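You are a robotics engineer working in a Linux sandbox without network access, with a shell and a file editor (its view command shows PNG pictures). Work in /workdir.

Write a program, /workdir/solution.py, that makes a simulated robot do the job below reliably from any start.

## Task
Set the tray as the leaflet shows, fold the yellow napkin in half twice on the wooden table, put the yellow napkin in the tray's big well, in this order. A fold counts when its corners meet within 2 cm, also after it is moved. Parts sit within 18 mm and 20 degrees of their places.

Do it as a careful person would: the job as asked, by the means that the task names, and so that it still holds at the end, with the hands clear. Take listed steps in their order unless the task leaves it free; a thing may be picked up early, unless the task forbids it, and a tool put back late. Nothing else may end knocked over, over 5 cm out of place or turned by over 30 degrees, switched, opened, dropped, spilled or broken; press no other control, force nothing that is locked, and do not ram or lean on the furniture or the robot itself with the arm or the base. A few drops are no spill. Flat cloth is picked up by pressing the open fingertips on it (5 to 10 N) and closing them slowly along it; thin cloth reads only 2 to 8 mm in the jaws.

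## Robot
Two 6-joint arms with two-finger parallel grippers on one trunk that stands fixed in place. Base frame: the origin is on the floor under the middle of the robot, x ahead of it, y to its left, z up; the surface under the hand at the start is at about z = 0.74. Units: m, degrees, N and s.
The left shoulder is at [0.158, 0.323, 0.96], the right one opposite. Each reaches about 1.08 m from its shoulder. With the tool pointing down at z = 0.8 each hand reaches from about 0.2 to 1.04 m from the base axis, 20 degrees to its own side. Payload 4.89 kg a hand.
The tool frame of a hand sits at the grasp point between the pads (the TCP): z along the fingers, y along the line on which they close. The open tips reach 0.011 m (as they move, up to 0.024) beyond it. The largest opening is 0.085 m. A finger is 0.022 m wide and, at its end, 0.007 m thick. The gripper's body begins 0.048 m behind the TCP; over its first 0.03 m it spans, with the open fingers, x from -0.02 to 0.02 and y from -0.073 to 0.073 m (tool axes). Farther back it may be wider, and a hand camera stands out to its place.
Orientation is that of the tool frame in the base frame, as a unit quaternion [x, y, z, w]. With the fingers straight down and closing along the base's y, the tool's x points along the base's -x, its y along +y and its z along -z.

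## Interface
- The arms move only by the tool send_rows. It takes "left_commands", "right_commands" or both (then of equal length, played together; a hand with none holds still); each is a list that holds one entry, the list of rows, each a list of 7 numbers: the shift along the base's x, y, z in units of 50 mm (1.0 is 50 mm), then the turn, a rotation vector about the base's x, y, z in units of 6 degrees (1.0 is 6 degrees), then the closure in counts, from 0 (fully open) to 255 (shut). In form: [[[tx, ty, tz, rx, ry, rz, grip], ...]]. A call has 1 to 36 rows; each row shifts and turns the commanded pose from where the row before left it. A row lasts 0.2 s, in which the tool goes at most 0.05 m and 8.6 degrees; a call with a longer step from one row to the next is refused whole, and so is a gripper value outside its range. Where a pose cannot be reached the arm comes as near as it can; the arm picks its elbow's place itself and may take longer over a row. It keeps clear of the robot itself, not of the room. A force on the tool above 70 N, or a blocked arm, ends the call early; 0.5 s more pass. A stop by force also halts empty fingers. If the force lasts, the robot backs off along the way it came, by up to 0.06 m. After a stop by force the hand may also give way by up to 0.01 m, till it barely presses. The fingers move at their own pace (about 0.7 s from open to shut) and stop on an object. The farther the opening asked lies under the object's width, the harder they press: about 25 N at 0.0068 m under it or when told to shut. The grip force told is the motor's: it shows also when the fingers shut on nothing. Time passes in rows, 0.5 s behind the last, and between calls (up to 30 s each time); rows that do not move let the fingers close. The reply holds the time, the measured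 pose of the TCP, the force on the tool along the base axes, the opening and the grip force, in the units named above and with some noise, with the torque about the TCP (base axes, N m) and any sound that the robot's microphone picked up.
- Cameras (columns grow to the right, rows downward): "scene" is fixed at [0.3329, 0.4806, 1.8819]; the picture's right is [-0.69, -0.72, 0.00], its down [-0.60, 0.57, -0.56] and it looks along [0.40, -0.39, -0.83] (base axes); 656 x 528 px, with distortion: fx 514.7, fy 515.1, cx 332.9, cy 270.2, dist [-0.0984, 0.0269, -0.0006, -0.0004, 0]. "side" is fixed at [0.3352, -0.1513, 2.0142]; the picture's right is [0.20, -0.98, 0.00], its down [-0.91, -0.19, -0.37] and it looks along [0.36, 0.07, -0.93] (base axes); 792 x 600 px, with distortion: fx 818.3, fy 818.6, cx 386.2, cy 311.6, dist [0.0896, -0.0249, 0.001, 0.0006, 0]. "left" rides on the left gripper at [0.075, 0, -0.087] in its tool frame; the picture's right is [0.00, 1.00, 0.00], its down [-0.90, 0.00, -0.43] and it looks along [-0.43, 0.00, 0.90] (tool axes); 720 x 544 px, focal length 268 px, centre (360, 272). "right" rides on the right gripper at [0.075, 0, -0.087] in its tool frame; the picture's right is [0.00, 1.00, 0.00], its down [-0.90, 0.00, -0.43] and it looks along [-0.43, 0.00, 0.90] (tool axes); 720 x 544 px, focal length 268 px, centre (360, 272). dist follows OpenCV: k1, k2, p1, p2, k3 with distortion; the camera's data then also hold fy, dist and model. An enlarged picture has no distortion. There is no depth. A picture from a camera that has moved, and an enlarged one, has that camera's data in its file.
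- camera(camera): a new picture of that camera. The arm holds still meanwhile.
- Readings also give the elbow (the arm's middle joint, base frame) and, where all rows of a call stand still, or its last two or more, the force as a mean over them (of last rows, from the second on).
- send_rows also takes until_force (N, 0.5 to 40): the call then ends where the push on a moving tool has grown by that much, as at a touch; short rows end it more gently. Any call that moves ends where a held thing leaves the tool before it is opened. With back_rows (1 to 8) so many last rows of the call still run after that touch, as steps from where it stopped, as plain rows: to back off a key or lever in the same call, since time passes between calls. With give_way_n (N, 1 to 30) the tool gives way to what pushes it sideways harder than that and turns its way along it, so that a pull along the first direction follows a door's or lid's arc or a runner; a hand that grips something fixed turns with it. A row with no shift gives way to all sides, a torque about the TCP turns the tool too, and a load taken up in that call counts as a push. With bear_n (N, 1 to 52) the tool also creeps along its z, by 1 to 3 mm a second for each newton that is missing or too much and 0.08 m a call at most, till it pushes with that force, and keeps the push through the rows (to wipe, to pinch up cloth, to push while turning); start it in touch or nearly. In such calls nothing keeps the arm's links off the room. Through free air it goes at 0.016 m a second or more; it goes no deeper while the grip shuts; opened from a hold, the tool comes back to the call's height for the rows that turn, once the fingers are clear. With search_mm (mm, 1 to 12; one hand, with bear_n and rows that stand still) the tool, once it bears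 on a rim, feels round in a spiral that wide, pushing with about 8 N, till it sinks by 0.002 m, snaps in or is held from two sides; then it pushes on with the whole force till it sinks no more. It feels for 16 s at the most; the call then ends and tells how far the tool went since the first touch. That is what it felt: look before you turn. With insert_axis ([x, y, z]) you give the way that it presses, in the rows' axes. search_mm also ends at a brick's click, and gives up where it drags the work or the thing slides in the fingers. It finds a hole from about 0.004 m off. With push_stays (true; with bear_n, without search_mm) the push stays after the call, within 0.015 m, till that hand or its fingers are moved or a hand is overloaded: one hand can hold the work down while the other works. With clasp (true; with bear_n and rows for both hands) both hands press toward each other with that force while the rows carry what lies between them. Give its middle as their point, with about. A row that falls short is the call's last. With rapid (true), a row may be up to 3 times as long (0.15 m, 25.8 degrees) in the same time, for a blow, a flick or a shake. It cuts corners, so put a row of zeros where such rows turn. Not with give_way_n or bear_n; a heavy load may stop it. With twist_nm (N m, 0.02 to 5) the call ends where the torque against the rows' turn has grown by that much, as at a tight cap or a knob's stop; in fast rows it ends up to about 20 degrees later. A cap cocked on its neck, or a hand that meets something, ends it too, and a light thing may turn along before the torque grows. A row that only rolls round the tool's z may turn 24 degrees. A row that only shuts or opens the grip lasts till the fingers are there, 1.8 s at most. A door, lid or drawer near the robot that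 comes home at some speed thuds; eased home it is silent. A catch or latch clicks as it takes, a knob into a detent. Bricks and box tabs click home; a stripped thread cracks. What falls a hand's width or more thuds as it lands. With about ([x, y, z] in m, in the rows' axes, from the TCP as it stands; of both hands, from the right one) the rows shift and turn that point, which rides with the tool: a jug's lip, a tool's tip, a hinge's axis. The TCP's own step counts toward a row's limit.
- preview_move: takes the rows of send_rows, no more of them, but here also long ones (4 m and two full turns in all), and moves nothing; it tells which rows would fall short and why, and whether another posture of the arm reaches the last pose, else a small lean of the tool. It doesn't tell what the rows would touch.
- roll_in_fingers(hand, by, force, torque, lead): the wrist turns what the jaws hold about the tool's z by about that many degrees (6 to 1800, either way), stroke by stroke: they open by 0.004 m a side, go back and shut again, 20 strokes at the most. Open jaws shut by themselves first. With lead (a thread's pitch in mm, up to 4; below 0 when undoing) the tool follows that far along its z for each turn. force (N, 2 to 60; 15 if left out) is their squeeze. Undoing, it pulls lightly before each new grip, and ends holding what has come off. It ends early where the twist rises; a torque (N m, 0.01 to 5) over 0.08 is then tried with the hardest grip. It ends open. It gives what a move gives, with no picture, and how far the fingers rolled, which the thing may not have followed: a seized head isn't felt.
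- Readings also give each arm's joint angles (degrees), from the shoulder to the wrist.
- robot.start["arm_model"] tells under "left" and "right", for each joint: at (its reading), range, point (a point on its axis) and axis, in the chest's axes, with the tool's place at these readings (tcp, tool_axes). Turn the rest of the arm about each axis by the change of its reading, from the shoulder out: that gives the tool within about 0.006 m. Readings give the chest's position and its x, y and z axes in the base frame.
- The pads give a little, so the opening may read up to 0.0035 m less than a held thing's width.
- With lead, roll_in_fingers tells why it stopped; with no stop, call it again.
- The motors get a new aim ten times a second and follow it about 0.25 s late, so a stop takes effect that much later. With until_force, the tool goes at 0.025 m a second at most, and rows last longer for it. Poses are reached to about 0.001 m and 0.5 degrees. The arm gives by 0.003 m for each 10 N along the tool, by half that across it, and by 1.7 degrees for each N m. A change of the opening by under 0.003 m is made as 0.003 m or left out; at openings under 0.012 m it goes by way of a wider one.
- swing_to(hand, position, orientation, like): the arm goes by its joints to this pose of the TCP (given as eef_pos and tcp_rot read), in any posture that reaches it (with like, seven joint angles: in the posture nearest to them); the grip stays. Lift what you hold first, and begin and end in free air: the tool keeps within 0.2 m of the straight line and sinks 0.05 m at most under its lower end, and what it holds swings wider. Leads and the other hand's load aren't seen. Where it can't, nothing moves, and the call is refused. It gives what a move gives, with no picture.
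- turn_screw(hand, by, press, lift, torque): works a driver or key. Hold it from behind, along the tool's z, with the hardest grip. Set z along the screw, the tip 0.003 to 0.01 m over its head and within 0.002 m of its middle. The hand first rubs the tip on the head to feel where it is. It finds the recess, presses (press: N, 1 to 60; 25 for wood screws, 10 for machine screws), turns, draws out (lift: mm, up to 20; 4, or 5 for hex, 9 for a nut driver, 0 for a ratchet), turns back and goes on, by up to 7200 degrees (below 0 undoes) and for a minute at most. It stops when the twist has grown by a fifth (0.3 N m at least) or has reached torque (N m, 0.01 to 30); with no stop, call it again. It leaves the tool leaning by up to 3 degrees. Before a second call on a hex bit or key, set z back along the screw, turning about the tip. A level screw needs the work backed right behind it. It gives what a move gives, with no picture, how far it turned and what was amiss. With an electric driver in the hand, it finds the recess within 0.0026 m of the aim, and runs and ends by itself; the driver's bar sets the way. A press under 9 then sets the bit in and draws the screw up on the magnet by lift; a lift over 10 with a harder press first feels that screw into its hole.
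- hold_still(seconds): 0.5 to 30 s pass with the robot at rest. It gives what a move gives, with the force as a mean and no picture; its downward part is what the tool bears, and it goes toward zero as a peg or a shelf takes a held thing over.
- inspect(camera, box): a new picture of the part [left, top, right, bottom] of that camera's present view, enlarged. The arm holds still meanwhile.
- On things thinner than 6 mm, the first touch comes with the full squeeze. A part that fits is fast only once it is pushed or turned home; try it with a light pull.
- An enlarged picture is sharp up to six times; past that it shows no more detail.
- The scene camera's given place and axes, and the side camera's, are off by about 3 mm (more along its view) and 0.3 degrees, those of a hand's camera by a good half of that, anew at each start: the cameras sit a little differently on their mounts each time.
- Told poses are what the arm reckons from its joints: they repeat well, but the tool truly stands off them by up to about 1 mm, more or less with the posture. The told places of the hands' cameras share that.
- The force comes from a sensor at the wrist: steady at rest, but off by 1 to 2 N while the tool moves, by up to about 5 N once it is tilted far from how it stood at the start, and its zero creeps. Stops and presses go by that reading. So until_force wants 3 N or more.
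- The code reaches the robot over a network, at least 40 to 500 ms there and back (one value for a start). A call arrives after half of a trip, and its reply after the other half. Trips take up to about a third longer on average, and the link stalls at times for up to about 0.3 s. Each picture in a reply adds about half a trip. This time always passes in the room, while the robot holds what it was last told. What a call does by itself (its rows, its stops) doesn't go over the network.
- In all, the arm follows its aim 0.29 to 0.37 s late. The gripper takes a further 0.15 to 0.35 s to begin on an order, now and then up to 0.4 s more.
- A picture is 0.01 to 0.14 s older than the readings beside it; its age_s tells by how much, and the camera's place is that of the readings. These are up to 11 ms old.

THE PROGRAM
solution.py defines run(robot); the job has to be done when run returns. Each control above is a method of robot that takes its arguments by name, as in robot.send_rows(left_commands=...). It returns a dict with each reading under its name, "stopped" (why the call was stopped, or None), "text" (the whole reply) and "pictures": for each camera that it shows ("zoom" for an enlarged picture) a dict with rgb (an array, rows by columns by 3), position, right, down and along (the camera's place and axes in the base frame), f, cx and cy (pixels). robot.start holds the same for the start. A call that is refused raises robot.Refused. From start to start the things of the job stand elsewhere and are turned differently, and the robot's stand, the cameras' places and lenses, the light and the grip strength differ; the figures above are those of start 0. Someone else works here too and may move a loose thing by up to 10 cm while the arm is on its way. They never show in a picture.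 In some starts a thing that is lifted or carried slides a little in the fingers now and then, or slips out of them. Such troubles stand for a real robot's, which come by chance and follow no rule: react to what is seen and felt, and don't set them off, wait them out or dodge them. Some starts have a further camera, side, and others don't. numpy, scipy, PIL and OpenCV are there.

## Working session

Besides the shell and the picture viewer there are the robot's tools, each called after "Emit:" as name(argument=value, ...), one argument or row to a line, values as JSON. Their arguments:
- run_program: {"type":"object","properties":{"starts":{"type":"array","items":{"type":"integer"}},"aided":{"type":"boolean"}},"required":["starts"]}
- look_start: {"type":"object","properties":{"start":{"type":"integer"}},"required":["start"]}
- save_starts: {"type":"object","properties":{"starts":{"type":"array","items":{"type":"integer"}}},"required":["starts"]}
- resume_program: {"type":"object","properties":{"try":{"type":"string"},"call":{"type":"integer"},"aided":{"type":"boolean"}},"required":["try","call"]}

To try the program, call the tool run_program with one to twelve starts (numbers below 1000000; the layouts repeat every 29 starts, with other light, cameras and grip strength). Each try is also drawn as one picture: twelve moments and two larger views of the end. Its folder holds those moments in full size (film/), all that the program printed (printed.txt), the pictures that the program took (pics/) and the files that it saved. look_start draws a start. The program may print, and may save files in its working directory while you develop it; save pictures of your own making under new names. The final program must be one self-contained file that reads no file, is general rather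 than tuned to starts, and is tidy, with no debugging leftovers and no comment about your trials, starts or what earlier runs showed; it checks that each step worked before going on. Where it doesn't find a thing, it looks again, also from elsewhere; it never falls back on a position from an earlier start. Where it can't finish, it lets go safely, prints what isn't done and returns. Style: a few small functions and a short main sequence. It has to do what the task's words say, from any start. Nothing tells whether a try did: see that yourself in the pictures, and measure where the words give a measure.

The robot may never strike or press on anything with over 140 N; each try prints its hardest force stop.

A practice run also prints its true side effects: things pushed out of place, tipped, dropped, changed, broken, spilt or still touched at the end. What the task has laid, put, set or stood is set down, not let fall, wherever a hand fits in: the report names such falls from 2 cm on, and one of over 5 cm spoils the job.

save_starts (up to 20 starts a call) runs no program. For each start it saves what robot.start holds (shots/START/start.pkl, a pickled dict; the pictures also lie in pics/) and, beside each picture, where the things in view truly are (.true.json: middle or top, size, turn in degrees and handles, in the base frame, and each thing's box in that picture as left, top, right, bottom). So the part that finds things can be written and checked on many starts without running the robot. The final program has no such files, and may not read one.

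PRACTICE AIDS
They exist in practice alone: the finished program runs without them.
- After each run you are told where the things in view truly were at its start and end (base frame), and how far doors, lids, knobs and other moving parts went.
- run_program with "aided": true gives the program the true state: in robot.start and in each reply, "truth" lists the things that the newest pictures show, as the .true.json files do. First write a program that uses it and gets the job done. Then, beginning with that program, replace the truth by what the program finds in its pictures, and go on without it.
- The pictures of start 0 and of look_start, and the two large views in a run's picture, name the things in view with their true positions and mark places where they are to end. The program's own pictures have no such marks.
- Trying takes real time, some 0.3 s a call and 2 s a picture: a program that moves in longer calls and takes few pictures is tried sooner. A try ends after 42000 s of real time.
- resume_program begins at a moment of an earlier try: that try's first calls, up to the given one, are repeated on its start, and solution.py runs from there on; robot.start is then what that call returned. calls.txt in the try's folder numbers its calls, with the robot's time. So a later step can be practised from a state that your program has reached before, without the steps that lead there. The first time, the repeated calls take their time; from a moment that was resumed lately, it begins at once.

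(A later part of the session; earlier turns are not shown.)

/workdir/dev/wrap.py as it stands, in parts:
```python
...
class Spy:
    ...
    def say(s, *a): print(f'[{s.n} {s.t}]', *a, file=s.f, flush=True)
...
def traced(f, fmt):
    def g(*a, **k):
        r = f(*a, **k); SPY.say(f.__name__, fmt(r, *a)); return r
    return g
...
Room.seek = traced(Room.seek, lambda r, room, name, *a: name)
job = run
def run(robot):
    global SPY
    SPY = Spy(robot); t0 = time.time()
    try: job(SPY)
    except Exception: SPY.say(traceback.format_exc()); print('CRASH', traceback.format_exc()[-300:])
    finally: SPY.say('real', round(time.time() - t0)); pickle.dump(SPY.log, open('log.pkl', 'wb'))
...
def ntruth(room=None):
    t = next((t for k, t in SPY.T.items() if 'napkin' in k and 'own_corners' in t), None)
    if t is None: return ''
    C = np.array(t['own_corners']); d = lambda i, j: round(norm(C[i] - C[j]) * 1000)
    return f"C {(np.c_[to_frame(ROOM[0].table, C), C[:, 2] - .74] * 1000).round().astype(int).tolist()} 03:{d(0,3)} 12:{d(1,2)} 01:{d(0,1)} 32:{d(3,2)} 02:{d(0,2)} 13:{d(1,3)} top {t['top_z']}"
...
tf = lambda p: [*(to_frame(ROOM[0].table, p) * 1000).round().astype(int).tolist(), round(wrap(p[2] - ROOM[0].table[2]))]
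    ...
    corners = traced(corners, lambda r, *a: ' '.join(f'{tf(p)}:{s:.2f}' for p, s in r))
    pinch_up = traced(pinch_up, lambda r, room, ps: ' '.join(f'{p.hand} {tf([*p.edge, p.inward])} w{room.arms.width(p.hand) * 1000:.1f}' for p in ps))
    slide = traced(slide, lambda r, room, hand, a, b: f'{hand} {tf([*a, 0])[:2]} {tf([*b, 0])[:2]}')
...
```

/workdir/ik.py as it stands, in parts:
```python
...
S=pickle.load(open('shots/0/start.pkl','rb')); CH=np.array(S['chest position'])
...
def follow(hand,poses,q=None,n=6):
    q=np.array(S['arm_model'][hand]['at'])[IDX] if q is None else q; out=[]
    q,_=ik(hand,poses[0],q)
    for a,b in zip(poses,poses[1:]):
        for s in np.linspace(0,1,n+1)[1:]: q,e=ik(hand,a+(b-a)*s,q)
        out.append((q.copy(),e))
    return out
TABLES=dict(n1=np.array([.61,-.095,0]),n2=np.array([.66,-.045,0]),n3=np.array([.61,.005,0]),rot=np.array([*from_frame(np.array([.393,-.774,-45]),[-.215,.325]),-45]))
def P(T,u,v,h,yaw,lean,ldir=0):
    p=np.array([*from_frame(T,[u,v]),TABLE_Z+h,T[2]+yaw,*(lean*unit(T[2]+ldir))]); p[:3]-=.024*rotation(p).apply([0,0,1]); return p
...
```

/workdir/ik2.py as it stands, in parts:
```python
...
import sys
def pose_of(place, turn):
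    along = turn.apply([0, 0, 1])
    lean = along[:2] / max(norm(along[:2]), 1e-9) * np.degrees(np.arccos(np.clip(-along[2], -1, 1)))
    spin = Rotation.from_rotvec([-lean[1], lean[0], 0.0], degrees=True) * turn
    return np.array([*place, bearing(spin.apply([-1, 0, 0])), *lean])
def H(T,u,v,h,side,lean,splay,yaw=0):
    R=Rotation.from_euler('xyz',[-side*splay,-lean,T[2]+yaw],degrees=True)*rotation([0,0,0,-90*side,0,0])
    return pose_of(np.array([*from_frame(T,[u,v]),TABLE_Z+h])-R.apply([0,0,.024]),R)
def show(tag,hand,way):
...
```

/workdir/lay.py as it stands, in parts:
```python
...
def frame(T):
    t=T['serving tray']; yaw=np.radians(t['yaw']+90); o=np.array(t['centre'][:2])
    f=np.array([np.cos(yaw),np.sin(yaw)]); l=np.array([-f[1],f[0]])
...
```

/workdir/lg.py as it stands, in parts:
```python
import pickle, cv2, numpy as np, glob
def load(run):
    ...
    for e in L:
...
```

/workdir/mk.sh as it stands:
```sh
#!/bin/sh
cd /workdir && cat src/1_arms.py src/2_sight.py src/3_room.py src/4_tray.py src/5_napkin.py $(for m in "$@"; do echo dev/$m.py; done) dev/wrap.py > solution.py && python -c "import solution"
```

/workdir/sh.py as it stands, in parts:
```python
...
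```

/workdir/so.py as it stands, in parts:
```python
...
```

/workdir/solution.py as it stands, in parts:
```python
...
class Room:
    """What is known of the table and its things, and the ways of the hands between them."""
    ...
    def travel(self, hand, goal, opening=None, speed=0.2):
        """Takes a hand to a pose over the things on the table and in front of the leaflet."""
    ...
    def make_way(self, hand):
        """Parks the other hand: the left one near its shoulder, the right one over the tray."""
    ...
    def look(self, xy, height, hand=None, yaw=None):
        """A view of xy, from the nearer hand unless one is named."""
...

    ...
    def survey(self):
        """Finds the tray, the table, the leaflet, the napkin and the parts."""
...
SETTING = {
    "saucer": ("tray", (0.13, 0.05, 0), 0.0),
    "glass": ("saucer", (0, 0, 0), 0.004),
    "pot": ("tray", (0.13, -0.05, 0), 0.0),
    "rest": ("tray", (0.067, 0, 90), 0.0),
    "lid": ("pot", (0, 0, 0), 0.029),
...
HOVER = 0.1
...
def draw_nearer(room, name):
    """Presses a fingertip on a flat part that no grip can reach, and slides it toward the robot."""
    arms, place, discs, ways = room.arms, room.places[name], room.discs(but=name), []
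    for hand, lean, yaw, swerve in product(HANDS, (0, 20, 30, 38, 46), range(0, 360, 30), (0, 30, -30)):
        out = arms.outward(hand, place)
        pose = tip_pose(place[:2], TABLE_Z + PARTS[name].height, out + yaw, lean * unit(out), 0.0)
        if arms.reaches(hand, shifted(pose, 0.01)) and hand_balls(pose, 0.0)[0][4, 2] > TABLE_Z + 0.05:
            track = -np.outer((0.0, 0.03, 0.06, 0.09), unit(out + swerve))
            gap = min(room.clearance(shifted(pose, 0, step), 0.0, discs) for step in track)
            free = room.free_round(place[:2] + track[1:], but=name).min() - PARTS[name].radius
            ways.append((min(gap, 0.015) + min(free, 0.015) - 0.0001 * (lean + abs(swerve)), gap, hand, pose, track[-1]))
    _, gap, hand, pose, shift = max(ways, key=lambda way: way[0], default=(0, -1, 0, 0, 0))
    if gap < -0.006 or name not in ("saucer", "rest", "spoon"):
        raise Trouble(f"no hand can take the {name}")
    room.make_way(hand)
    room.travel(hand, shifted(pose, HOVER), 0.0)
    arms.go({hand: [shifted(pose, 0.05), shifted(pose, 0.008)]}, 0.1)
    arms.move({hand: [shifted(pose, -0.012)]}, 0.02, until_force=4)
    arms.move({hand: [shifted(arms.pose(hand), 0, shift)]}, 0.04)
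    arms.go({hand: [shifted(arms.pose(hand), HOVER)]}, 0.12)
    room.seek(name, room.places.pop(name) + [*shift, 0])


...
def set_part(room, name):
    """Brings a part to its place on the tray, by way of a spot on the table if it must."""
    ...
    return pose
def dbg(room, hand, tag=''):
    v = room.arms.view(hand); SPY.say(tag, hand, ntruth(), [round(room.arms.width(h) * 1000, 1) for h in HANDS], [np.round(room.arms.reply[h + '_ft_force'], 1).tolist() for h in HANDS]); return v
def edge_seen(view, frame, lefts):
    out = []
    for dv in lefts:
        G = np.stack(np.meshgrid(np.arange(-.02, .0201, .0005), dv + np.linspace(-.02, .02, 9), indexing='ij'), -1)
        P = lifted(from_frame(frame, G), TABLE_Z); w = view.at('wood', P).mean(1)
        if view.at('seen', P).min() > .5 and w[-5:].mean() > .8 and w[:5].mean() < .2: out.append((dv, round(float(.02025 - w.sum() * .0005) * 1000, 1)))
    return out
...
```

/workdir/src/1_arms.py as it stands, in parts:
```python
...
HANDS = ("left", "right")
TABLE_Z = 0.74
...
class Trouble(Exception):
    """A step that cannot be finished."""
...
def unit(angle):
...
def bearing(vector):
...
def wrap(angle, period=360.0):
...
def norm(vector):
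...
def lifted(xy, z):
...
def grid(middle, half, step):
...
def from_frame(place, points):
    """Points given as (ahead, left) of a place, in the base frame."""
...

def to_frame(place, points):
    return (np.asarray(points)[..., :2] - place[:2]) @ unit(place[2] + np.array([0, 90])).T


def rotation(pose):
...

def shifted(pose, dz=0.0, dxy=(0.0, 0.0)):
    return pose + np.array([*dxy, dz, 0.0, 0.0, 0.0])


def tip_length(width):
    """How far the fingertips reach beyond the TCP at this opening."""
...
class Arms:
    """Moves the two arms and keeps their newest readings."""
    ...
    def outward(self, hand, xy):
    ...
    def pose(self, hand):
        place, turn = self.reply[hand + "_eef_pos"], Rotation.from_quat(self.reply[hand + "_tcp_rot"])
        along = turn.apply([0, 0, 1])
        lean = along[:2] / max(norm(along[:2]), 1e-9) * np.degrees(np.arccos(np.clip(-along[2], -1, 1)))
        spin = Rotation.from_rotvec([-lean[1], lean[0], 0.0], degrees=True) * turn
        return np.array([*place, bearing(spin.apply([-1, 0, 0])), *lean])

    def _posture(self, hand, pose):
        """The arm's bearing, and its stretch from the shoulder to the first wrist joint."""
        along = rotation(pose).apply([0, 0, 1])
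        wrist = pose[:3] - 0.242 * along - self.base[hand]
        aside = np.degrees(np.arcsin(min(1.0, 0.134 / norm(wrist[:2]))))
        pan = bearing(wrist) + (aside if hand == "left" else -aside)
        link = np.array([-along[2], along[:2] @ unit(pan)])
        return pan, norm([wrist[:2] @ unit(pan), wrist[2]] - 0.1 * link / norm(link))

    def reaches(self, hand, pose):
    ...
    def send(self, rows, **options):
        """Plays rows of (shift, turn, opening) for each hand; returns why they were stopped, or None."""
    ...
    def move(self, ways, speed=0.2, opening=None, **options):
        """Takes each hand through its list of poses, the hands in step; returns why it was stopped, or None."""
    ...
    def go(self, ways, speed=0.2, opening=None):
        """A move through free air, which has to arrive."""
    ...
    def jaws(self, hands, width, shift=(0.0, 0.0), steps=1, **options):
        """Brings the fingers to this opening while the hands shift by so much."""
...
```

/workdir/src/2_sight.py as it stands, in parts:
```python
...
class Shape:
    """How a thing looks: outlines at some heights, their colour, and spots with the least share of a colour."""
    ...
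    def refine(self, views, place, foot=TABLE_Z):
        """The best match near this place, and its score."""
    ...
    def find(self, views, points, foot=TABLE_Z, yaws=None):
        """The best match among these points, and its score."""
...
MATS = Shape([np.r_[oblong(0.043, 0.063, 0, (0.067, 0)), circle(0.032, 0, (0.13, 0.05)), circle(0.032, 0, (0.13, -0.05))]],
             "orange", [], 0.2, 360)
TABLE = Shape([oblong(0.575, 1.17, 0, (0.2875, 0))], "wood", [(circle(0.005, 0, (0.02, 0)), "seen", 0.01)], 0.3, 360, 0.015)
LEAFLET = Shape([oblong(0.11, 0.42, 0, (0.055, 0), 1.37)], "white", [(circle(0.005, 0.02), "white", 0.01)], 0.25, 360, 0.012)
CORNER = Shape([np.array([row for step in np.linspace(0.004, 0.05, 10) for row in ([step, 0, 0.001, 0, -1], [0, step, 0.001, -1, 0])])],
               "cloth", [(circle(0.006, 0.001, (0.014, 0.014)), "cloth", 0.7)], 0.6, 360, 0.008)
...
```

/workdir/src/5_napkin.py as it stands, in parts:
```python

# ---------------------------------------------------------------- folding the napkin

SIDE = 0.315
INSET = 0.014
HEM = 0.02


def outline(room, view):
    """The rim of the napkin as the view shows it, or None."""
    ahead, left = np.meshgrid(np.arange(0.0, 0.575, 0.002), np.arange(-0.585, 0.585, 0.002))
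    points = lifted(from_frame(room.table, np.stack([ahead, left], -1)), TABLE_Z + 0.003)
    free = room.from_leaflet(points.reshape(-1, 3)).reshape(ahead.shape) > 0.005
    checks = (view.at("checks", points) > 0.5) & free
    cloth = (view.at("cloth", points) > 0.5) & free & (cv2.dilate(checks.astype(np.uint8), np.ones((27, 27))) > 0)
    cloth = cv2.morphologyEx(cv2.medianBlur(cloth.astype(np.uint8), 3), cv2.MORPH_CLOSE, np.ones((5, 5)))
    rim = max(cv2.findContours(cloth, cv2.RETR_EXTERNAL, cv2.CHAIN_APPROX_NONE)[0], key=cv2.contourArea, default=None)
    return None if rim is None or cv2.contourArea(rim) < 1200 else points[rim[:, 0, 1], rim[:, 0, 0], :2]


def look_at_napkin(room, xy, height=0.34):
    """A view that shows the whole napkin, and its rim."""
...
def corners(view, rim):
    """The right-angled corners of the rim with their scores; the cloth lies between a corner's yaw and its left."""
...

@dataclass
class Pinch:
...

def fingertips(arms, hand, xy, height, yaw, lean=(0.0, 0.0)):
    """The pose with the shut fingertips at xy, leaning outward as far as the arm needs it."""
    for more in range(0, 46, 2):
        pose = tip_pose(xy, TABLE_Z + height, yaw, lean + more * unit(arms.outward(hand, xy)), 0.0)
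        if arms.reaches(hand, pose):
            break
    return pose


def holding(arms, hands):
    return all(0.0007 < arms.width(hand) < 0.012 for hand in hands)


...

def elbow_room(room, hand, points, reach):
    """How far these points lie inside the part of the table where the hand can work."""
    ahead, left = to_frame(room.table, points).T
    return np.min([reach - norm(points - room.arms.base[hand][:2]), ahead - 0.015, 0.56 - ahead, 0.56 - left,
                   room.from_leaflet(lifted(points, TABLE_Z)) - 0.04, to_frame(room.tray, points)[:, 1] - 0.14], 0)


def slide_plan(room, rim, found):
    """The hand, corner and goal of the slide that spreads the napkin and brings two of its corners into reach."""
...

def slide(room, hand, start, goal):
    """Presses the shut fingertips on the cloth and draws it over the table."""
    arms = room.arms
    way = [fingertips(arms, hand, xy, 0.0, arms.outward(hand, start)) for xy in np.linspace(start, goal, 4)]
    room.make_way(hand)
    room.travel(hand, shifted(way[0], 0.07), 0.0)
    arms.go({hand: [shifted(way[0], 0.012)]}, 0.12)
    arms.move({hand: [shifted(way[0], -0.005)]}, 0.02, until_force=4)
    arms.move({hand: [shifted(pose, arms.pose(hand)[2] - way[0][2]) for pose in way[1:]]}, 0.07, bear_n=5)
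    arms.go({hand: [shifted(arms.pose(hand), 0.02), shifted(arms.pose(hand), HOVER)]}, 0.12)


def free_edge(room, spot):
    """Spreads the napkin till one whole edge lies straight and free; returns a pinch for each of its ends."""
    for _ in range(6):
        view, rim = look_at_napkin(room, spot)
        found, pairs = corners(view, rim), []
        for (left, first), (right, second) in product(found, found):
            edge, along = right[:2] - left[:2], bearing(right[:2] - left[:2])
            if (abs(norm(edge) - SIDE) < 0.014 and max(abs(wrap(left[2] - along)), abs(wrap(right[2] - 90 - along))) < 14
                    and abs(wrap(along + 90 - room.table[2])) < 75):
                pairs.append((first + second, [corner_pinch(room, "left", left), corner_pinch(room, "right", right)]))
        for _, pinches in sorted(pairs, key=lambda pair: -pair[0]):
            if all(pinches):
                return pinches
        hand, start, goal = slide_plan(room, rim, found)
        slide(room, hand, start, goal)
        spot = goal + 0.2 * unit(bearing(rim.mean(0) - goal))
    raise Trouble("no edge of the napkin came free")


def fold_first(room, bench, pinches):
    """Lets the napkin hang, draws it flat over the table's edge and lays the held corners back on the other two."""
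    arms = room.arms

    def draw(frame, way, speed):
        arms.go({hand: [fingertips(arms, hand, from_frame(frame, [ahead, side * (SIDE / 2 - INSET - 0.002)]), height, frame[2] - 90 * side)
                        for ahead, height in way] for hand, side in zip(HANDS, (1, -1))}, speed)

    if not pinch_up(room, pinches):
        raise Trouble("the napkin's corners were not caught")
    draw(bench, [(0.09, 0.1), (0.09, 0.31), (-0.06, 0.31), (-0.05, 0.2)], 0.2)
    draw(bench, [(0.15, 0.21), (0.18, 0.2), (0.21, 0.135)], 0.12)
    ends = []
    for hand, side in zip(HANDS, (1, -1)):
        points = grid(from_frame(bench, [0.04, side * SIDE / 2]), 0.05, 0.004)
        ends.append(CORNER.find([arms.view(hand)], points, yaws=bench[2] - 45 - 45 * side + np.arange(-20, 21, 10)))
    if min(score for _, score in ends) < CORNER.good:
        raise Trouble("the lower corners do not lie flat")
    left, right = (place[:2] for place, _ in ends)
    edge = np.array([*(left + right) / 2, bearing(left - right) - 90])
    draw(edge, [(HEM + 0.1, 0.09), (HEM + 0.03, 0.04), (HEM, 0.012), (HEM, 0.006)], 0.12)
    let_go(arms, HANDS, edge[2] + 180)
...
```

View /workdir/pics/a.png

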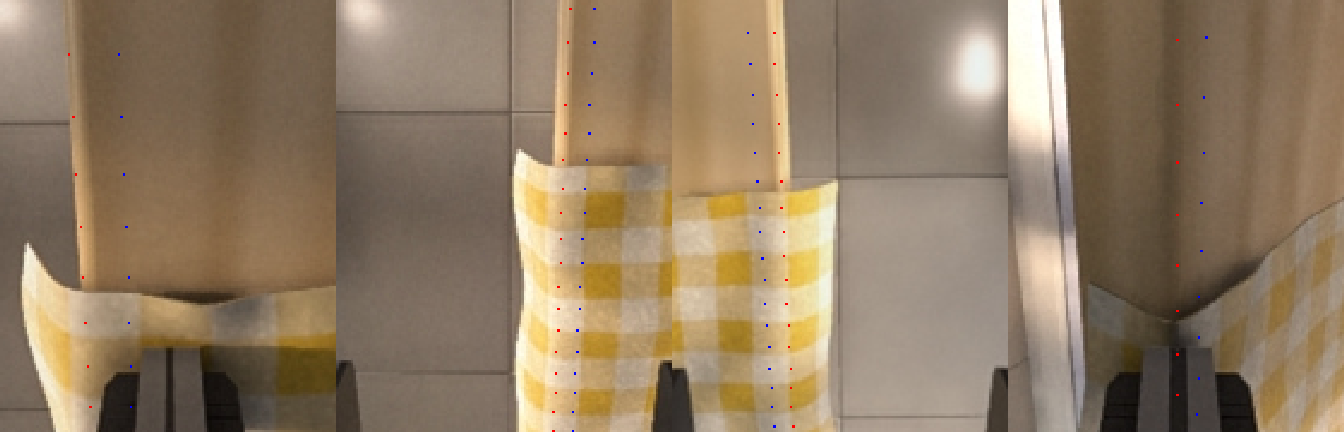

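```bash
cd /workdir && cp src/5_napkin.py dev/napkin_sweep.py && python - <<'E'
s=open('src/1_arms.py').read()
s=s.replace('''def shifted(pose, dz''','''def pose_of(place, turn):
    along = turn.apply([0, 0, 1])
    lean = along[:2] / max(norm(along[:2]), 1e-9) * np.degrees(np.arccos(np.clip(-along[2], -1, 1)))
    spin = Rotation.from_rotvec([-lean[1], lean[0], 0.0], degrees=True) * turn
    return np.array([*place, bearing(spin.apply([-1, 0, 0])), *lean])


def shifted(pose, dz''')
a=s.index('        place, turn = self.reply[hand + "_eef_pos"]'); b=s.index('    def _posture')
s=s[:a]+'        return pose_of(self.reply[hand + "_eef_pos"], Rotation.from_quat(self.reply[hand + "_tcp_rot"]))\n\n'+s[b:]
s=s.replace('''def to_frame(''','''def moved(place, ahead=0.0, left=0.0, turn=0.0):
    return np.array([*from_frame(place, [ahead, left]), place[2] + turn])


def to_frame(''')
open('src/1_arms.py','w').write(s)
s=open('src/2_sight.py').read()
s=s.replace('''LEAFLET = ''','''EDGE = Shape([np.array([[0, left, 0, -1, 0] for left in np.linspace(-0.25, 0.25, 51)])], "wood", [], 0.4, 360, 0.006)
LEAFLET = ''')
open('src/2_sight.py','w').write(s)
old=open('dev/napkin_sweep.py').read()
def part(a,b): return old[old.index(a):old.index(b)]
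new='''

# ---------------------------------------------------------------- folding the napkin
# To take an edge flat, the hands slide it a little over the table's edge and close on its faces.

SIDE = 0.315
OVERHANG = 0.024
BITE = 0.02
INSET = 0.019
SIDES = {"left": 1, "right": -1}
EDGE_PRESSES = {hand: (0.042, side * 0.13) for hand, side in SIDES.items()}


'''+part('def outline','@dataclass').replace('np.arange(0.0, 0.575, 0.002)','np.arange(-0.04, 0.575, 0.002)')+part('def fingertips','def holding').replace('yaw, lean=(0.0, 0.0)','yaw').replace('for more in','for lean in').replace('lean + more * unit','lean * unit')+'''def slide(room, presses, places):
    """Presses shut fingertips on the cloth, at points given in its own frame, and draws that frame through the places."""
    arms = room.arms
    places = np.concatenate([places[:1], *(np.linspace(a, b, 7)[1:] for a, b in zip(places, places[1:]))])
    ways = {hand: [fingertips(arms, hand, from_frame(place, point), 0.0, place[2]) for place in places] for hand, point in presses.items()}
    approach(room, {hand: shifted(way[0], 0.08) for hand, way in ways.items()}, 0.0)
    arms.go({hand: [shifted(way[0], 0.016)] for hand, way in ways.items()}, 0.12)
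    for hand, way in ways.items():
        arms.move({hand: [shifted(way[0], -0.005)]}, 0.02, until_force=4)
    arms.move({hand: [shifted(pose, arms.pose(hand)[2] - way[0][2]) for pose in way[1:]] for hand, way in ways.items()}, 0.07, bear_n=5)
    arms.go({hand: [shifted(arms.pose(hand), 0.02), shifted(arms.pose(hand), HOVER)] for hand in ways}, 0.12)


def approach(room, poses, opening):
    """Brings one hand, or both in turn, to these poses."""
    order = sorted(poses, key=lambda hand: norm(room.arms.pose(hand)[:3] - poses[hand][:3]))
    room.make_way(order[0])
    for hand in order:
        room.travel(hand, poses[hand], opening)


'''+part('def elbow_room','def slide(room, hand')+'''def free_edge(room, spot):
    """Spreads the napkin till one whole edge lies straight and in reach; returns its middle, looking into the cloth."""
    for _ in range(6):
        view, rim = look_at_napkin(room, spot)
        found, edges = corners(view, rim), []
        for (left, first), (right, second) in product(found, found):
            along = bearing(right[:2] - left[:2])
            edge = np.array([*(left[:2] + right[:2]) / 2, room.table[2] + wrap(along + 90 - room.table[2])])
            if (abs(norm(right[:2] - left[:2]) - SIDE) < 0.014 and abs(edge[2] - room.table[2]) < 75
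                    and max(abs(wrap(left[2] - along)), abs(wrap(right[2] - 90 - along))) < 14
                    and all(elbow_room(room, hand, from_frame(edge, [point]), 1.0) > 0 for hand, point in EDGE_PRESSES.items())):
                edges.append((first + second, tuple(edge)))
        if edges:
            return np.array(max(edges)[1])
        hand, start, goal = slide_plan(room, rim, found)
        slide(room, {hand: (0, 0)}, lifted(np.array([start, goal]), room.arms.outward(hand, start)))
        spot = goal + 0.2 * unit(bearing(rim.mean(0) - goal))
    raise Trouble("no edge of the napkin came free")


def workplace(room):
    """The point of the table's near edge at which neither arm is cramped or overstretched."""
    def awkward(place):
        near = [norm(from_frame(place, [-0.26, 0.14 * side]) - room.arms.base[hand][:2]) for hand, side in SIDES.items()]
        far = [norm(from_frame(place, [0.2, 0.06 * side]) - room.arms.base[hand][:2]) for hand, side in SIDES.items()]
        return max(far) - 2 * min(*near, 0.43)

    place = min((moved(room.table, 0, left) for left in np.arange(0.02, 0.3, 0.01)), key=awkward)
    for height in (0.22, 0.3):
        edge, score = EDGE.refine([room.look(from_frame(place, [0.06, 0]), height, yaw=place[2])], place)
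        if score > EDGE.good:
            return moved(edge, 0, to_frame(edge, place)[1])
    raise Trouble("the table's edge was not found")


@dataclass
class Hold:
    """A hand's hold on the napkin's near edge: how far to the left, and how far its fingers point inward."""
    hand: str
    left: float
    splay: float

    def pose(self, frame, ahead, height, lean, width=0.0):
        """The pose that leans ahead and has the inner edge of the lower fingertip at this point of the frame."""
        side = SIDES[self.hand]
        turn = Rotation.from_euler("zxyz", [-90 * side, -self.splay * side, -lean, frame[2]], degrees=True) * Rotation.from_quat([0, 1, 0, 0])
        tip = turn.apply([0, -side * width / 2, tip_length(width)])
        return pose_of([*from_frame(frame, [ahead, self.left]), TABLE_Z + height] - tip, turn)


def draw(arms, holds, frame, way, speed, width=0.0, **options):
    """Takes the holds along a way of (ahead, height, least lean), leaning farther where an arm needs it."""
    def pose(hold, ahead, height, least):
        poses = [hold.pose(frame, ahead, height, lean, width) for lean in range(least, max(least, 60) + 1, 5)]
        return next((pose for pose in poses if arms.reaches(hold.hand, pose)), poses[-1])

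    stopped = arms.move({hold.hand: [pose(hold, *point) for point in way] for hold in holds}, speed, width, **options)
    if stopped and not options:
        raise Trouble(stopped)


def corner_by(arms, hold, frame, ahead, reach, foot):
    """The napkin's near corner on this hand's side, as its camera sees it."""
    side = SIDES[hold.hand]
    points = grid(from_frame(frame, [ahead + 0.014, hold.left]), reach, 0.004)
    place, score = CORNER.find([arms.view(hold.hand)], points, foot, frame[2] - 45 - 45 * side + np.arange(-20, 21, 10))
    if score < 0.5:
        raise Trouble(f"the napkin's {hold.hand} corner does not lie flat")
    return place[:2]


def scoop(room, bench, holds):
    """Lifts the overhanging edge on the lower fingers and closes on it."""
    arms, width, lean = room.arms, 0.056, 74
    approach(room, {hold.hand: hold.pose(bench, -0.02, 0.1, 0, width) for hold in holds}, width)
    for hold in holds:
        hold.left = to_frame(bench, corner_by(arms, hold, bench, -OVERHANG, 0.03, TABLE_Z - 0.008))[1] - SIDES[hold.hand] * INSET
    gap = 0.004 + 0.011 * np.sin(np.radians(holds[0].splay))
    draw(arms, holds, bench, [(-0.06, 0.04, lean), (-0.045, -0.03, lean), (-0.015, -0.03, lean)], 0.12, width)
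    draw(arms, holds, bench, [(-gap, -0.03, lean)], 0.02, width, until_force=5)
    draw(arms, holds, bench, [(-gap, -0.02, lean), (-gap - 0.004, -0.01, lean), (-gap - 0.006, -0.001, lean), (-gap, 0.001, lean)], 0.03, width)
    steps = np.linspace(width, 0, 9)
    arms.send({hold.hand: [((hold.pose(bench, 0, 0, lean, b) - hold.pose(bench, 0, 0, lean, a))[:3], np.zeros(3), max(0.0, b - 0.012))
                           for a, b in zip(steps, [*steps[1:], 0.0])] for hold in holds})
    if not all(0.0007 < arms.width(hold.hand) < 0.012 for hold in holds):
        raise Trouble("the napkin's edge was not caught")


def lay_down(arms, holds, frame, ahead, height, lean):
    """Sets the held edge down, lifts the upper fingers and draws the lower ones out from under it."""
    draw(arms, holds, frame, [(ahead + 0.04, height + 0.035, lean), (ahead, height + 0.008, lean), (ahead, height, lean)], 0.1)
    draw(arms, holds, frame, [(ahead, height, lean)] * 3, 0.1, 0.018)
    draw(arms, holds, frame, [(ahead - 0.03, height + 0.003, lean)], 0.05, 0.018)
    draw(arms, holds, frame, [(ahead - 0.05, height + 0.03, lean), (ahead - 0.05, 0.13, 0)], 0.15, 0.018)


def fold(room, bench, width, thickness):
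    """Lets the napkin hang, draws it flat onto the table and lays the held corners back on the other two."""
    arms = room.arms
    holds = [Hold(hand, side * (width / 2 - INSET), 12 * (width < 0.2)) for hand, side in SIDES.items()]
    scoop(room, bench, holds)
    draw(arms, holds, bench, [(0.01, 0.04, 70), (0.08, 0.2, 20), (0.06, 0.31, 10), (-0.035, 0.31, 10), (-0.035, 0.26, 10)], 0.15)
    draw(arms, holds, bench, [(0.13, 0.25, 15), (0.19, 0.2, 20), (0.19, 0.14, 20), (0.13, 0.1, 25)], 0.12)
    left, right = (corner_by(arms, hold, bench, 0.03, 0.045, TABLE_Z) for hold in holds)
    edge = moved(np.array([*(left + right) / 2, bearing(left - right) - 90]), 0, -(holds[0].left + holds[1].left) / 2)
    lay_down(arms, holds, edge, BITE, 0.01 + thickness, 55)
    return from_frame(edge, [SIDE / 4, 0])


def lay_in_well(room, bench, size):
    """Lifts the folded napkin by its four corners and lays it out along the diagonal of the big well."""
    arms, hold = room.arms, Hold("right", INSET - size / 2, 20)
    scoop(room, bench, [hold])
    draw(arms, [hold], bench, [(0.01, 0.04, 70), (0.05, 0.12, 40)], 0.12)
    hold.splay -= 45
    draw(arms, [hold], bench, [(0.08, 0.23, 0)], 0.12)
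    hold.left, well = 0.0, moved(room.tray, -0.072, 0, -45)
    draw(arms, [hold], well, [(0.09, 0.23, 0)], 0.15)
    draw(arms, [hold], well, [(0.1, 0.19, 0), (0.06, 0.145, 15)], 0.1)
    lay_down(arms, [hold], well, -0.08, 0.02, 40)
    return well[:2]
'''
open('src/5_napkin.py','w').write(new)
w=open('dev/wrap.py').read()
w=w[:w.index("    pinch_up = traced")]+'''    def dbg(room, hand, tag=''):
        v = room.arms.view(hand); SPY.say(tag, hand, ntruth(), [round(room.arms.width(h) * 1000, 1) for h in HANDS]); return v
    slide = traced(slide, lambda r, room, presses, places: f'{list(presses)} {tf(places[0])} {tf(places[-1])}')
    workplace = traced(workplace, lambda r, room: f'{tf(r)} {r.round(4)}')
    corner_by = traced(corner_by, lambda r, arms, hold, *a: f'{hold.hand} {tf([*r, 0])[:2]} ' + (ntruth() if hold.hand == 'right' else ''))
    scoop = traced(scoop, lambda r, room, bench, holds: (dbg(room, holds[-1].hand, 'held') if AIDED[0] else 0, [round(room.arms.width(h.hand) * 1000, 1) for h in holds])[1])
    packet = traced(packet, lambda r, *a: f'{tf(r[0])} size {(r[1] * 1000).round()}')
'''
w=w.replace("    SPY = Spy(robot);","    AIDED[0] = 'truth' in robot.start\n    SPY = Spy(robot);").replace("job = run","job = run; AIDED = [False]")
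open('dev/wrap.py','w').write(w)
E
cat > dev/m2.py <<'E'

def napkin(room, stage=0):
    bench = workplace(room); spot = room.heap.mean(0)
    if stage < 1:
        edge = free_edge(room, spot)
        slide(room, EDGE_PRESSES, [edge, moved(bench, 0.015), moved(bench, -OVERHANG)])
        spot = fold(room, bench, SIDE, 0.002)
    if stage < 2:
        place, size = packet(look_at_napkin(room, spot)[1], bench[2])
        slide(room, {"left": (0, size[1] / 2 - 0.045), "right": (0, 0.055 - size[1] / 2)}, [place, moved(bench, 0.145, 0, 20), moved(bench, 0.155, 0, 90), moved(bench, size[1] / 2 - OVERHANG, 0, 90)])
        spot = fold(room, bench, size[0], 0.008)
    place, size = packet(look_at_napkin(room, spot, .24)[1], bench[2])
    slide(room, {"right": (0.045 - size[0] / 2, 0)}, [place, moved(bench, size[0] / 2 - OVERHANG)])
    spot = lay_in_well(room, bench, size[1])
    place, size = packet(look_at_napkin(room, spot, .24)[1], bench[2]); SPY.say('in tray', to_frame(room.tray, place).round(3), size.round(3))
def run(robot):
    room = Room(robot)
    try:
        if robot.start['time_s'] > 1:
            MATS.good = -1; ft = Room.find_tray
            def ft2(self):
                v = ft(self); self.tray[2] = wrap(self.tray[2], 180); return v
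            Room.find_tray = ft2; Room.spot_parts = lambda *a: []
        room.survey()
        if robot.start['time_s'] < 1:
            for name in SETTING:
                set_part(room, name)
        napkin(room, STAGE)
    except Trouble as trouble:
        print("Not done:", trouble); SPY.say('TROUBLE', trouble)
STAGE = 0
E
./mk.sh m2 && python - <<'E'
import solution as S, numpy as np
from ik2 import H, TABLES, lifted, follow, P
T=TABLES['rot']
for hand,s in (('left',1),('right',-1)):
    h=S.Hold(hand,.1,12); print(h.pose(T,.1,.05,40).round(3), H(T,.1,.1,.05,s,40,12).round(3))
    p=h.pose(T,0,0,74,.056); R=S.rotation(p); print([ (p[:3]+R.apply([0,k*.028,S.tip_length(.056)]))[2].round(3) for k in (1,-1)])
class R: start=dict(**{'chest position':[0,0,.9601]},left_gripper_width=0,right_gripper_width=0)
A=S.Arms(R)
for lean in (20,45,60,74):
    p=S.Hold('left',.39,0).pose(T,.15,.15,lean); q,e=follow('left',[P(T,0,.39,.2,0,0),H(T,-.02,.39,.1,1,0,0),p])[-1]
    print(lean,A._posture('left',p)[1].round(3),np.sqrt(.425**2+.392**2+2*.425*.392*np.cos(np.radians(q[2]))).round(3),e.round(4))
E
```

```text
Traceback (most recent call last):
  File "<stdin>", line 5, in <module>
  File "/workdir/solution.py", line 927, in pose
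    turn = Rotation.from_euler("zxyz", [-90 * side, -self.splay * side, -lean, frame[2]], degrees=True) * Rotation.from_quat([0, 1, 0, 0])
           ~~~~~~~~~~~~~~~~~~~^^^^^^^^^^^^^^^^^^^^^^^^^^^^^^^^^^^^^^^^^^^^^^^^^^^^^^^^^^^^^^^^^^^^^^^^^
  File "scipy/spatial/transform/_rotation.pyx", line 1413, in scipy.spatial.transform._rotation.Rotation.from_euler
ValueError: Expected axis specification to be a non-empty string of upto 3 characters, got zxyz
```

```bash
cd /workdir && python - <<'E'
s=open('src/5_napkin.py').read()
s=s.replace('''Rotation.from_euler("zxyz", [-90 * side, -self.splay * side, -lean, frame[2]], degrees=True) * Rotation.from_quat([0, 1, 0, 0])''','''Rotation.from_euler("xyz", [-self.splay * side, -lean, frame[2]], degrees=True) * rotation([0, 0, 0, -90 * side, 0, 0])''')
open('src/5_napkin.py','w').write(s)
E
./mk.sh m2 && python - <<'E'
import solution as S, numpy as np
from ik2 import H, TABLES, lifted, follow, P
T=TABLES['rot']
for hand,s in (('left',1),('right',-1)):
    h=S.Hold(hand,.1,12); print(h.pose(T,.1,.05,40).round(3), H(T,.1,.1,.05,s,40,12).round(3))
    p=h.pose(T,0,0,74,.056); R=S.rotation(p); print([ (p[:3]+R.apply([0,k*.028,S.tip_length(.056)]))[2].round(3) for k in (1,-1)])
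class R: start=dict(**{'chest position':[0,0,.9601]},left_gripper_width=0,right_gripper_width=0)
A=S.Arms(R)
for lean in (20,45,60,74):
    p=S.Hold('left',.39,0).pose(T,.15,.15,lean); q,e=follow('left',[P(T,0,.39,.2,0,0),H(T,-.02,.39,.1,1,0,0),p])[-1]
    print(lean,A._posture('left',p)[1].round(3),np.sqrt(.425**2+.392**2+2*.425*.392*np.cos(np.radians(q[2]))).round(3),e.round(4))
E
```

```text
[   0.605   -0.378    0.808 -139.382   18.634  -37.047] [   0.605   -0.378    0.808 -139.382   18.634  -37.047]
[np.float64(0.794), np.float64(0.74)]
[  0.598  -0.385   0.808  49.382  37.047 -18.634] [  0.598  -0.385   0.808  49.382  37.047 -18.634]
[np.float64(0.74), np.float64(0.794)]
20 0.839 0.817 0.0409
45 0.752 0.752 0.0
60 0.728 0.729 0.0
74 0.731 0.731 0.0
```

Emit:
resume_program(
  try="020_start13",
  call=195,
  aided=true,
)

```text
start 13: the program ran to its end; ended at 582 s after 96 calls; force stops 0; side effects: none; picture: runs/024_start13/film.png
truly, at the start (base frame, m): small saucer middle [0.893, 0.141, 0.745], turned -80.0 degrees; small pudding glass middle [0.676, 0.157, 0.774], turned -18.0 degrees; crumb pot middle [0.674, 0.368, 0.757], turned -100.0 degrees; spoon rest middle [0.928, -0.113, 0.746], turned -101.0 degrees; crumb pot lid middle [0.867, 0.335, 0.753], turned -42.0 degrees; red sundae spoon middle [0.783, 0.154, 0.746], turned -107.0 degrees; yellow napkin middle [0.764, -0.091, 0.755], its own corners [[0.795, -0.072, 0.741], [0.845, -0.135, 0.747], [0.773, -0.17, 0.741], [0.668, 0.009, 0.741]], 34% lying open; wooden table top [0.898, -0.095, 0.74], turned -90.0 degrees; tray's big well top [0.753, -0.42, 0.745], turned -90.0 degrees; serving tray middle [0.825, -0.42, 0.749], turned -90.0 degrees
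truly, at the end (base frame, m): small saucer middle [0.957, -0.37, 0.749], turned -168.0 degrees; small pudding glass middle [0.954, -0.37, 0.786], turned -62.0 degrees; crumb pot middle [0.956, -0.47, 0.762], turned 158.0 degrees; spoon rest middle [0.904, -0.42, 0.751], turned -90.0 degrees; crumb pot lid middle [0.97, -0.471, 0.793], turned -118.0 degrees; red sundae spoon middle [0.892, -0.434, 0.764], turned -90.0 degrees; yellow napkin middle [0.747, -0.426, 0.748], its own corners [[0.67, -0.361, 0.747], [0.667, -0.353, 0.746], [0.673, -0.35, 0.746], [0.686, -0.341, 0.746]], 26% lying open; wooden table top [0.898, -0.095, 0.74], turned -90.0 degrees; tray's big well top [0.753, -0.42, 0.745], turned -90.0 degrees; serving tray middle [0.825, -0.42, 0.749], turned -90.0 degrees
```

```bash
cd /workdir && cat runs/024_start13/trace.txt | cut -c1-190 | head -50; sed -i "s/'dbg'))/'dbg','corner','scoop'))/" sh.py so.py; python sh.py 024
```

```text
[9 367.8] survey tray [ 0.825 -0.419  0.   ] table [-0.22   0.322] 0.3 leaflet [0.168 0.403] 
[11 372.0] workplace [-2, 100, 0] [ 0.6026  0.0028 -0.163 ]
[17 378.0] look_at_napkin C [[291, 145, 1], [248, 20, 1], [59, 267, 1], [323, 425, 3]] 03:283 12:311 01:132 32:309 02:263 13:413 top 0.775
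[17 378.0] corners [250, 21, 41]:0.99 [62, 266, -57]:0.98 [326, 425, -148]:0.94 [357, 113, 85]:0.77
[24 400.3] slide ['left', 'right'] [156, 143, 38] [-26, 100, 0]
[28 412.3] corner_by left [-22, 251] 
[29 412.3] corner_by right [-10, -47] C [[179, 3, 1], [-24, -52, -15], [-22, 255, -16], [281, 255, 3]] 03:271 12:307 01:211 32:304 02:323 13:433 top 0.766
[34 423.4] held right C [[178, 2, 1], [-30, -51, 8], [-28, 254, 8], [281, 255, 3]] 03:273 12:305 01:215 32:309 02:325 13:436 top 0.766 [1.6, 1.6]
[34 423.4] scoop [1.6, 1.6]
[37 432.8] corner_by left [59, 256] 
[38 432.8] corner_by right [58, -57] C [[59, -56, 1], [117, -52, 120], [119, 254, 121], [58, 256, 1]] 03:312 12:306 01:132 32:135 02:338 13:336 top 0.861
[45 451.1] look_at_napkin C [[59, -56, 1], [52, -57, 1], [43, 251, 1], [58, 256, 1]] 03:312 12:308 01:7 32:16 02:307 13:313 top 0.754
[45 451.1] packet [129, 96, 2] size [157. 318.]
[52 472.5] slide ['left', 'right'] [129, 96, 2] [133, 99, 90]
[56 486.6] corner_by left [-24, 169] 
[57 486.6] corner_by right [-21, 24] C [[283, 21, 1], [283, 14, 1], [-22, 19, -12], [-20, 34, -20]] 03:304 12:305 01:7 32:17 02:305 13:304 top 0.754
[62 497.9] held right C [[283, 21, 1], [283, 14, 1], [-29, 22, 8], [-32, 36, 8]] 03:315 12:312 01:7 32:14 02:312 13:316 top 0.754 [3.9, 2.1]
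[62 497.9] scoop [3.9, 2.1]
[65 507.4] corner_by left [37, 161] 
[66 507.4] corner_by right [55, 9] C [[59, 10, 2], [53, 9, 1], [119, 21, 118], [117, 36, 121]] 03:135 12:135 01:6 32:15 02:131 13:139 top 0.861
[73 525.6] look_at_napkin C [[59, 9, 2], [54, 9, 1], [47, 9, 1], [37, 23, 1]] 03:26 12:7 01:5 32:17 02:12 13:22 top 0.758
[73 525.6] packet [117, 95, 4] size [162. 161.]
[79 542.1] slide ['right'] [117, 95, 4] [55, 100, 0]
[81 546.2] corner_by right [-26, 24] C [[-7, 18, 2], [-13, 18, 0], [-19, 19, -1], [-26, 34, -5]] 03:26 12:6 01:6 32:17 02:12 13:21 top 0.758
[86 557.0] held right C [[-9, 19, 2], [-13, 19, 1], [-22, 21, 4], [-30, 35, 6]] 03:27 12:10 01:4 32:16 02:13 13:24 top 0.757 [85.3, 3.6]
[86 557.0] scoop [3.6]
[96 582.0] look_at_napkin C [[63, -264, 7], [61, -256, 6], [67, -253, 6], [80, -244, 6]] 03:26 12:7 01:9 32:16 02:11 13:22 top 0.763
[96 582.0] packet [145, -329, -1] size [168. 167.]
[96 582.0] in tray [-0.073 -0.006] [0.168 0.167]
[96 582.0] real 1557
```

View /workdir/runs/024_start13/film.png

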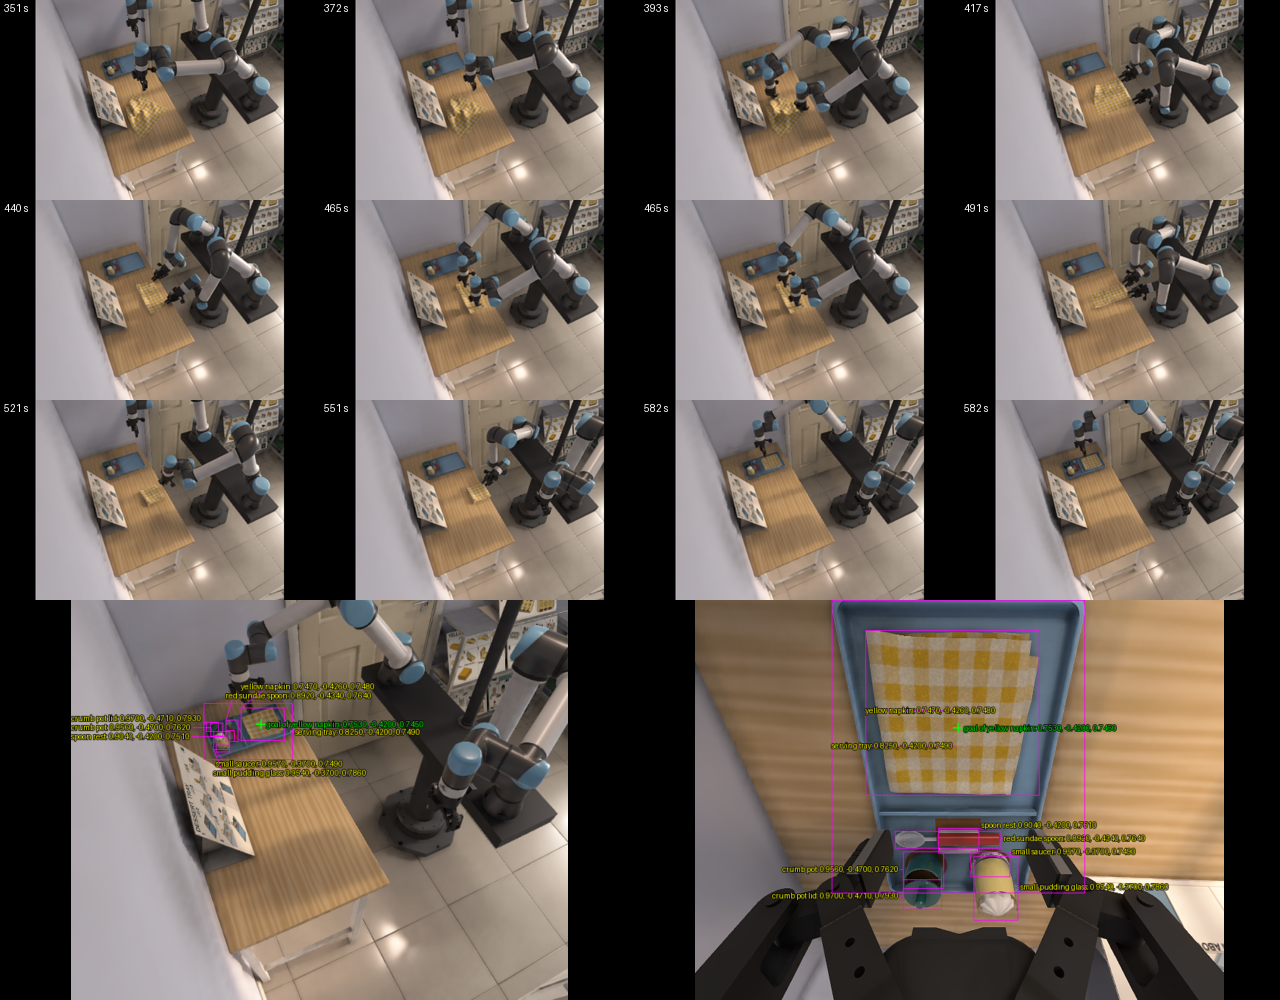

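```bash
cd /workdir && cat > dev/lib5.py <<'E'

def known(room):
    room.tray = np.array([.825, -.419, 0]); room.table = np.array([.605, -.097, 0.3]); room.leaflet = np.array([.992, -.014, 0.]); room.heap = np.array([[.75, 0.]])
E
cat > dev/m5.py <<'E'
def run(robot):
    room = Room(robot); arms = room.arms; known(room)
    bench = np.array([.6026, .0028, -.163]); L, R = holds = [Hold('left', .132, 0), Hold('right', -.128, 0)]
    edge = np.array([*from_frame(room.table, [.0585, .0975]), 0.])
    def both(wl, wr, speed, width):
        arms.go({'left': [L.pose(edge, *p, width) for p in wl], 'right': [R.pose(edge, *p, width) for p in wr]}, speed, width)
    a = .024
    both([(a + .04, .047, 55), (a, .02, 55), (a, .012, 55)], [(a + .04, .047, 15), (a, .02, 15), (a, .012, 15)], .1, 0.)
    for h in HANDS: dbg(room, h, 'down')
    draw(arms, [L], edge, [(a, .012, 55)] * 3, .1, .018); arms.jaws(['right'], .02)
    for h in HANDS: dbg(room, h, 'open')
    draw(arms, [L], edge, [(a - .015, .012, 55)], .05, .018); arms.jaws(['right'], .04)
    for h in HANDS: dbg(room, h, 'half')
    draw(arms, [L], edge, [(a - .035, .014, 55)], .05, .018); arms.jaws(['right'], .065)
    for h in HANDS: dbg(room, h, 'out')
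    arms.go({h: [shifted(arms.pose(h), .06)] for h in HANDS}, .1)
    dbg(room, 'left', 'up')
E
./mk.sh lib5 m5
```

```text
(no output)
```

Emit:
resume_program(
  try="024_start13",
  call=233,
  aided=true,
)

```text
start 13: the program ran to its end; ended at 450 s after 17 calls; force stops 0; side effects: none; picture: runs/025_start13/film.png
truly, at the start (base frame, m): small saucer middle [0.893, 0.141, 0.745], turned -80.0 degrees; small pudding glass middle [0.676, 0.157, 0.774], turned -18.0 degrees; crumb pot middle [0.674, 0.368, 0.757], turned -100.0 degrees; spoon rest middle [0.928, -0.113, 0.746], turned -101.0 degrees; crumb pot lid middle [0.867, 0.335, 0.753], turned -42.0 degrees; red sundae spoon middle [0.783, 0.154, 0.746], turned -107.0 degrees; yellow napkin middle [0.764, -0.091, 0.755], its own corners [[0.795, -0.072, 0.741], [0.845, -0.135, 0.747], [0.773, -0.17, 0.741], [0.668, 0.009, 0.741]], 34% lying open; wooden table top [0.898, -0.095, 0.74], turned -90.0 degrees; tray's big well top [0.753, -0.42, 0.745], turned -90.0 degrees; serving tray middle [0.825, -0.42, 0.749], turned -90.0 degrees
truly, at the end (base frame, m): small saucer middle [0.957, -0.37, 0.749], turned -168.0 degrees; small pudding glass middle [0.954, -0.37, 0.786], turned -62.0 degrees; crumb pot middle [0.956, -0.47, 0.762], turned 158.0 degrees; spoon rest middle [0.904, -0.42, 0.751], turned -90.0 degrees; crumb pot lid middle [0.97, -0.471, 0.793], turned -118.0 degrees; red sundae spoon middle [0.892, -0.434, 0.764], turned -90.0 degrees; yellow napkin middle [0.731, 0.002, 0.742], its own corners [[0.665, -0.154, 0.741], [0.656, -0.155, 0.742], [0.648, 0.155, 0.741], [0.663, 0.16, 0.741]], 50% lying open; wooden table top [0.898, -0.095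, 0.74], turned -90.0 degrees; tray's big well top [0.753, -0.42, 0.745], turned -90.0 degrees; serving tray middle [0.825, -0.42, 0.749], turned -90.0 degrees; tray leaflet middle [1.088, -0.011, 0.873], turned -93.0 degrees
```

```bash
cd /workdir && cat runs/025_start13/trace.txt | cut -c1-150 | grep -v ' right '; python sh.py 025
```

```text
[2 435.9] down left C [[60, -57, 1], [76, -55, 35], [64, 253, 26], [59, 257, 1]] 03:314 12:308 01:38 32:26 02:311 13:314 top 0.775 [1.6, 1.6]
[6 440.2] open left C [[60, -56, 1], [68, -45, 41], [57, 251, 25], [59, 257, 1]] 03:313 12:297 01:42 32:25 02:308 13:305 top 0.781 [17.7, 19.5]
[10 443.6] half left C [[60, -56, 1], [58, -53, 26], [47, 247, 26], [59, 257, 1]] 03:313 12:300 01:25 32:29 02:304 13:311 top 0.768 [17.7, 40.8]
[14 447.2] out left C [[60, -57, 1], [51, -58, 2], [44, 249, 14], [59, 257, 1]] 03:314 12:307 01:9 32:21 02:307 13:315 top 0.758 [17.7, 65.5]
[17 449.6] up left C [[60, -57, 1], [51, -58, 2], [44, 252, 1], [59, 257, 1]] 03:314 12:310 01:9 32:16 02:309 13:315 top 0.755 [17.7, 65.5]
[17 449.6] real 131
```

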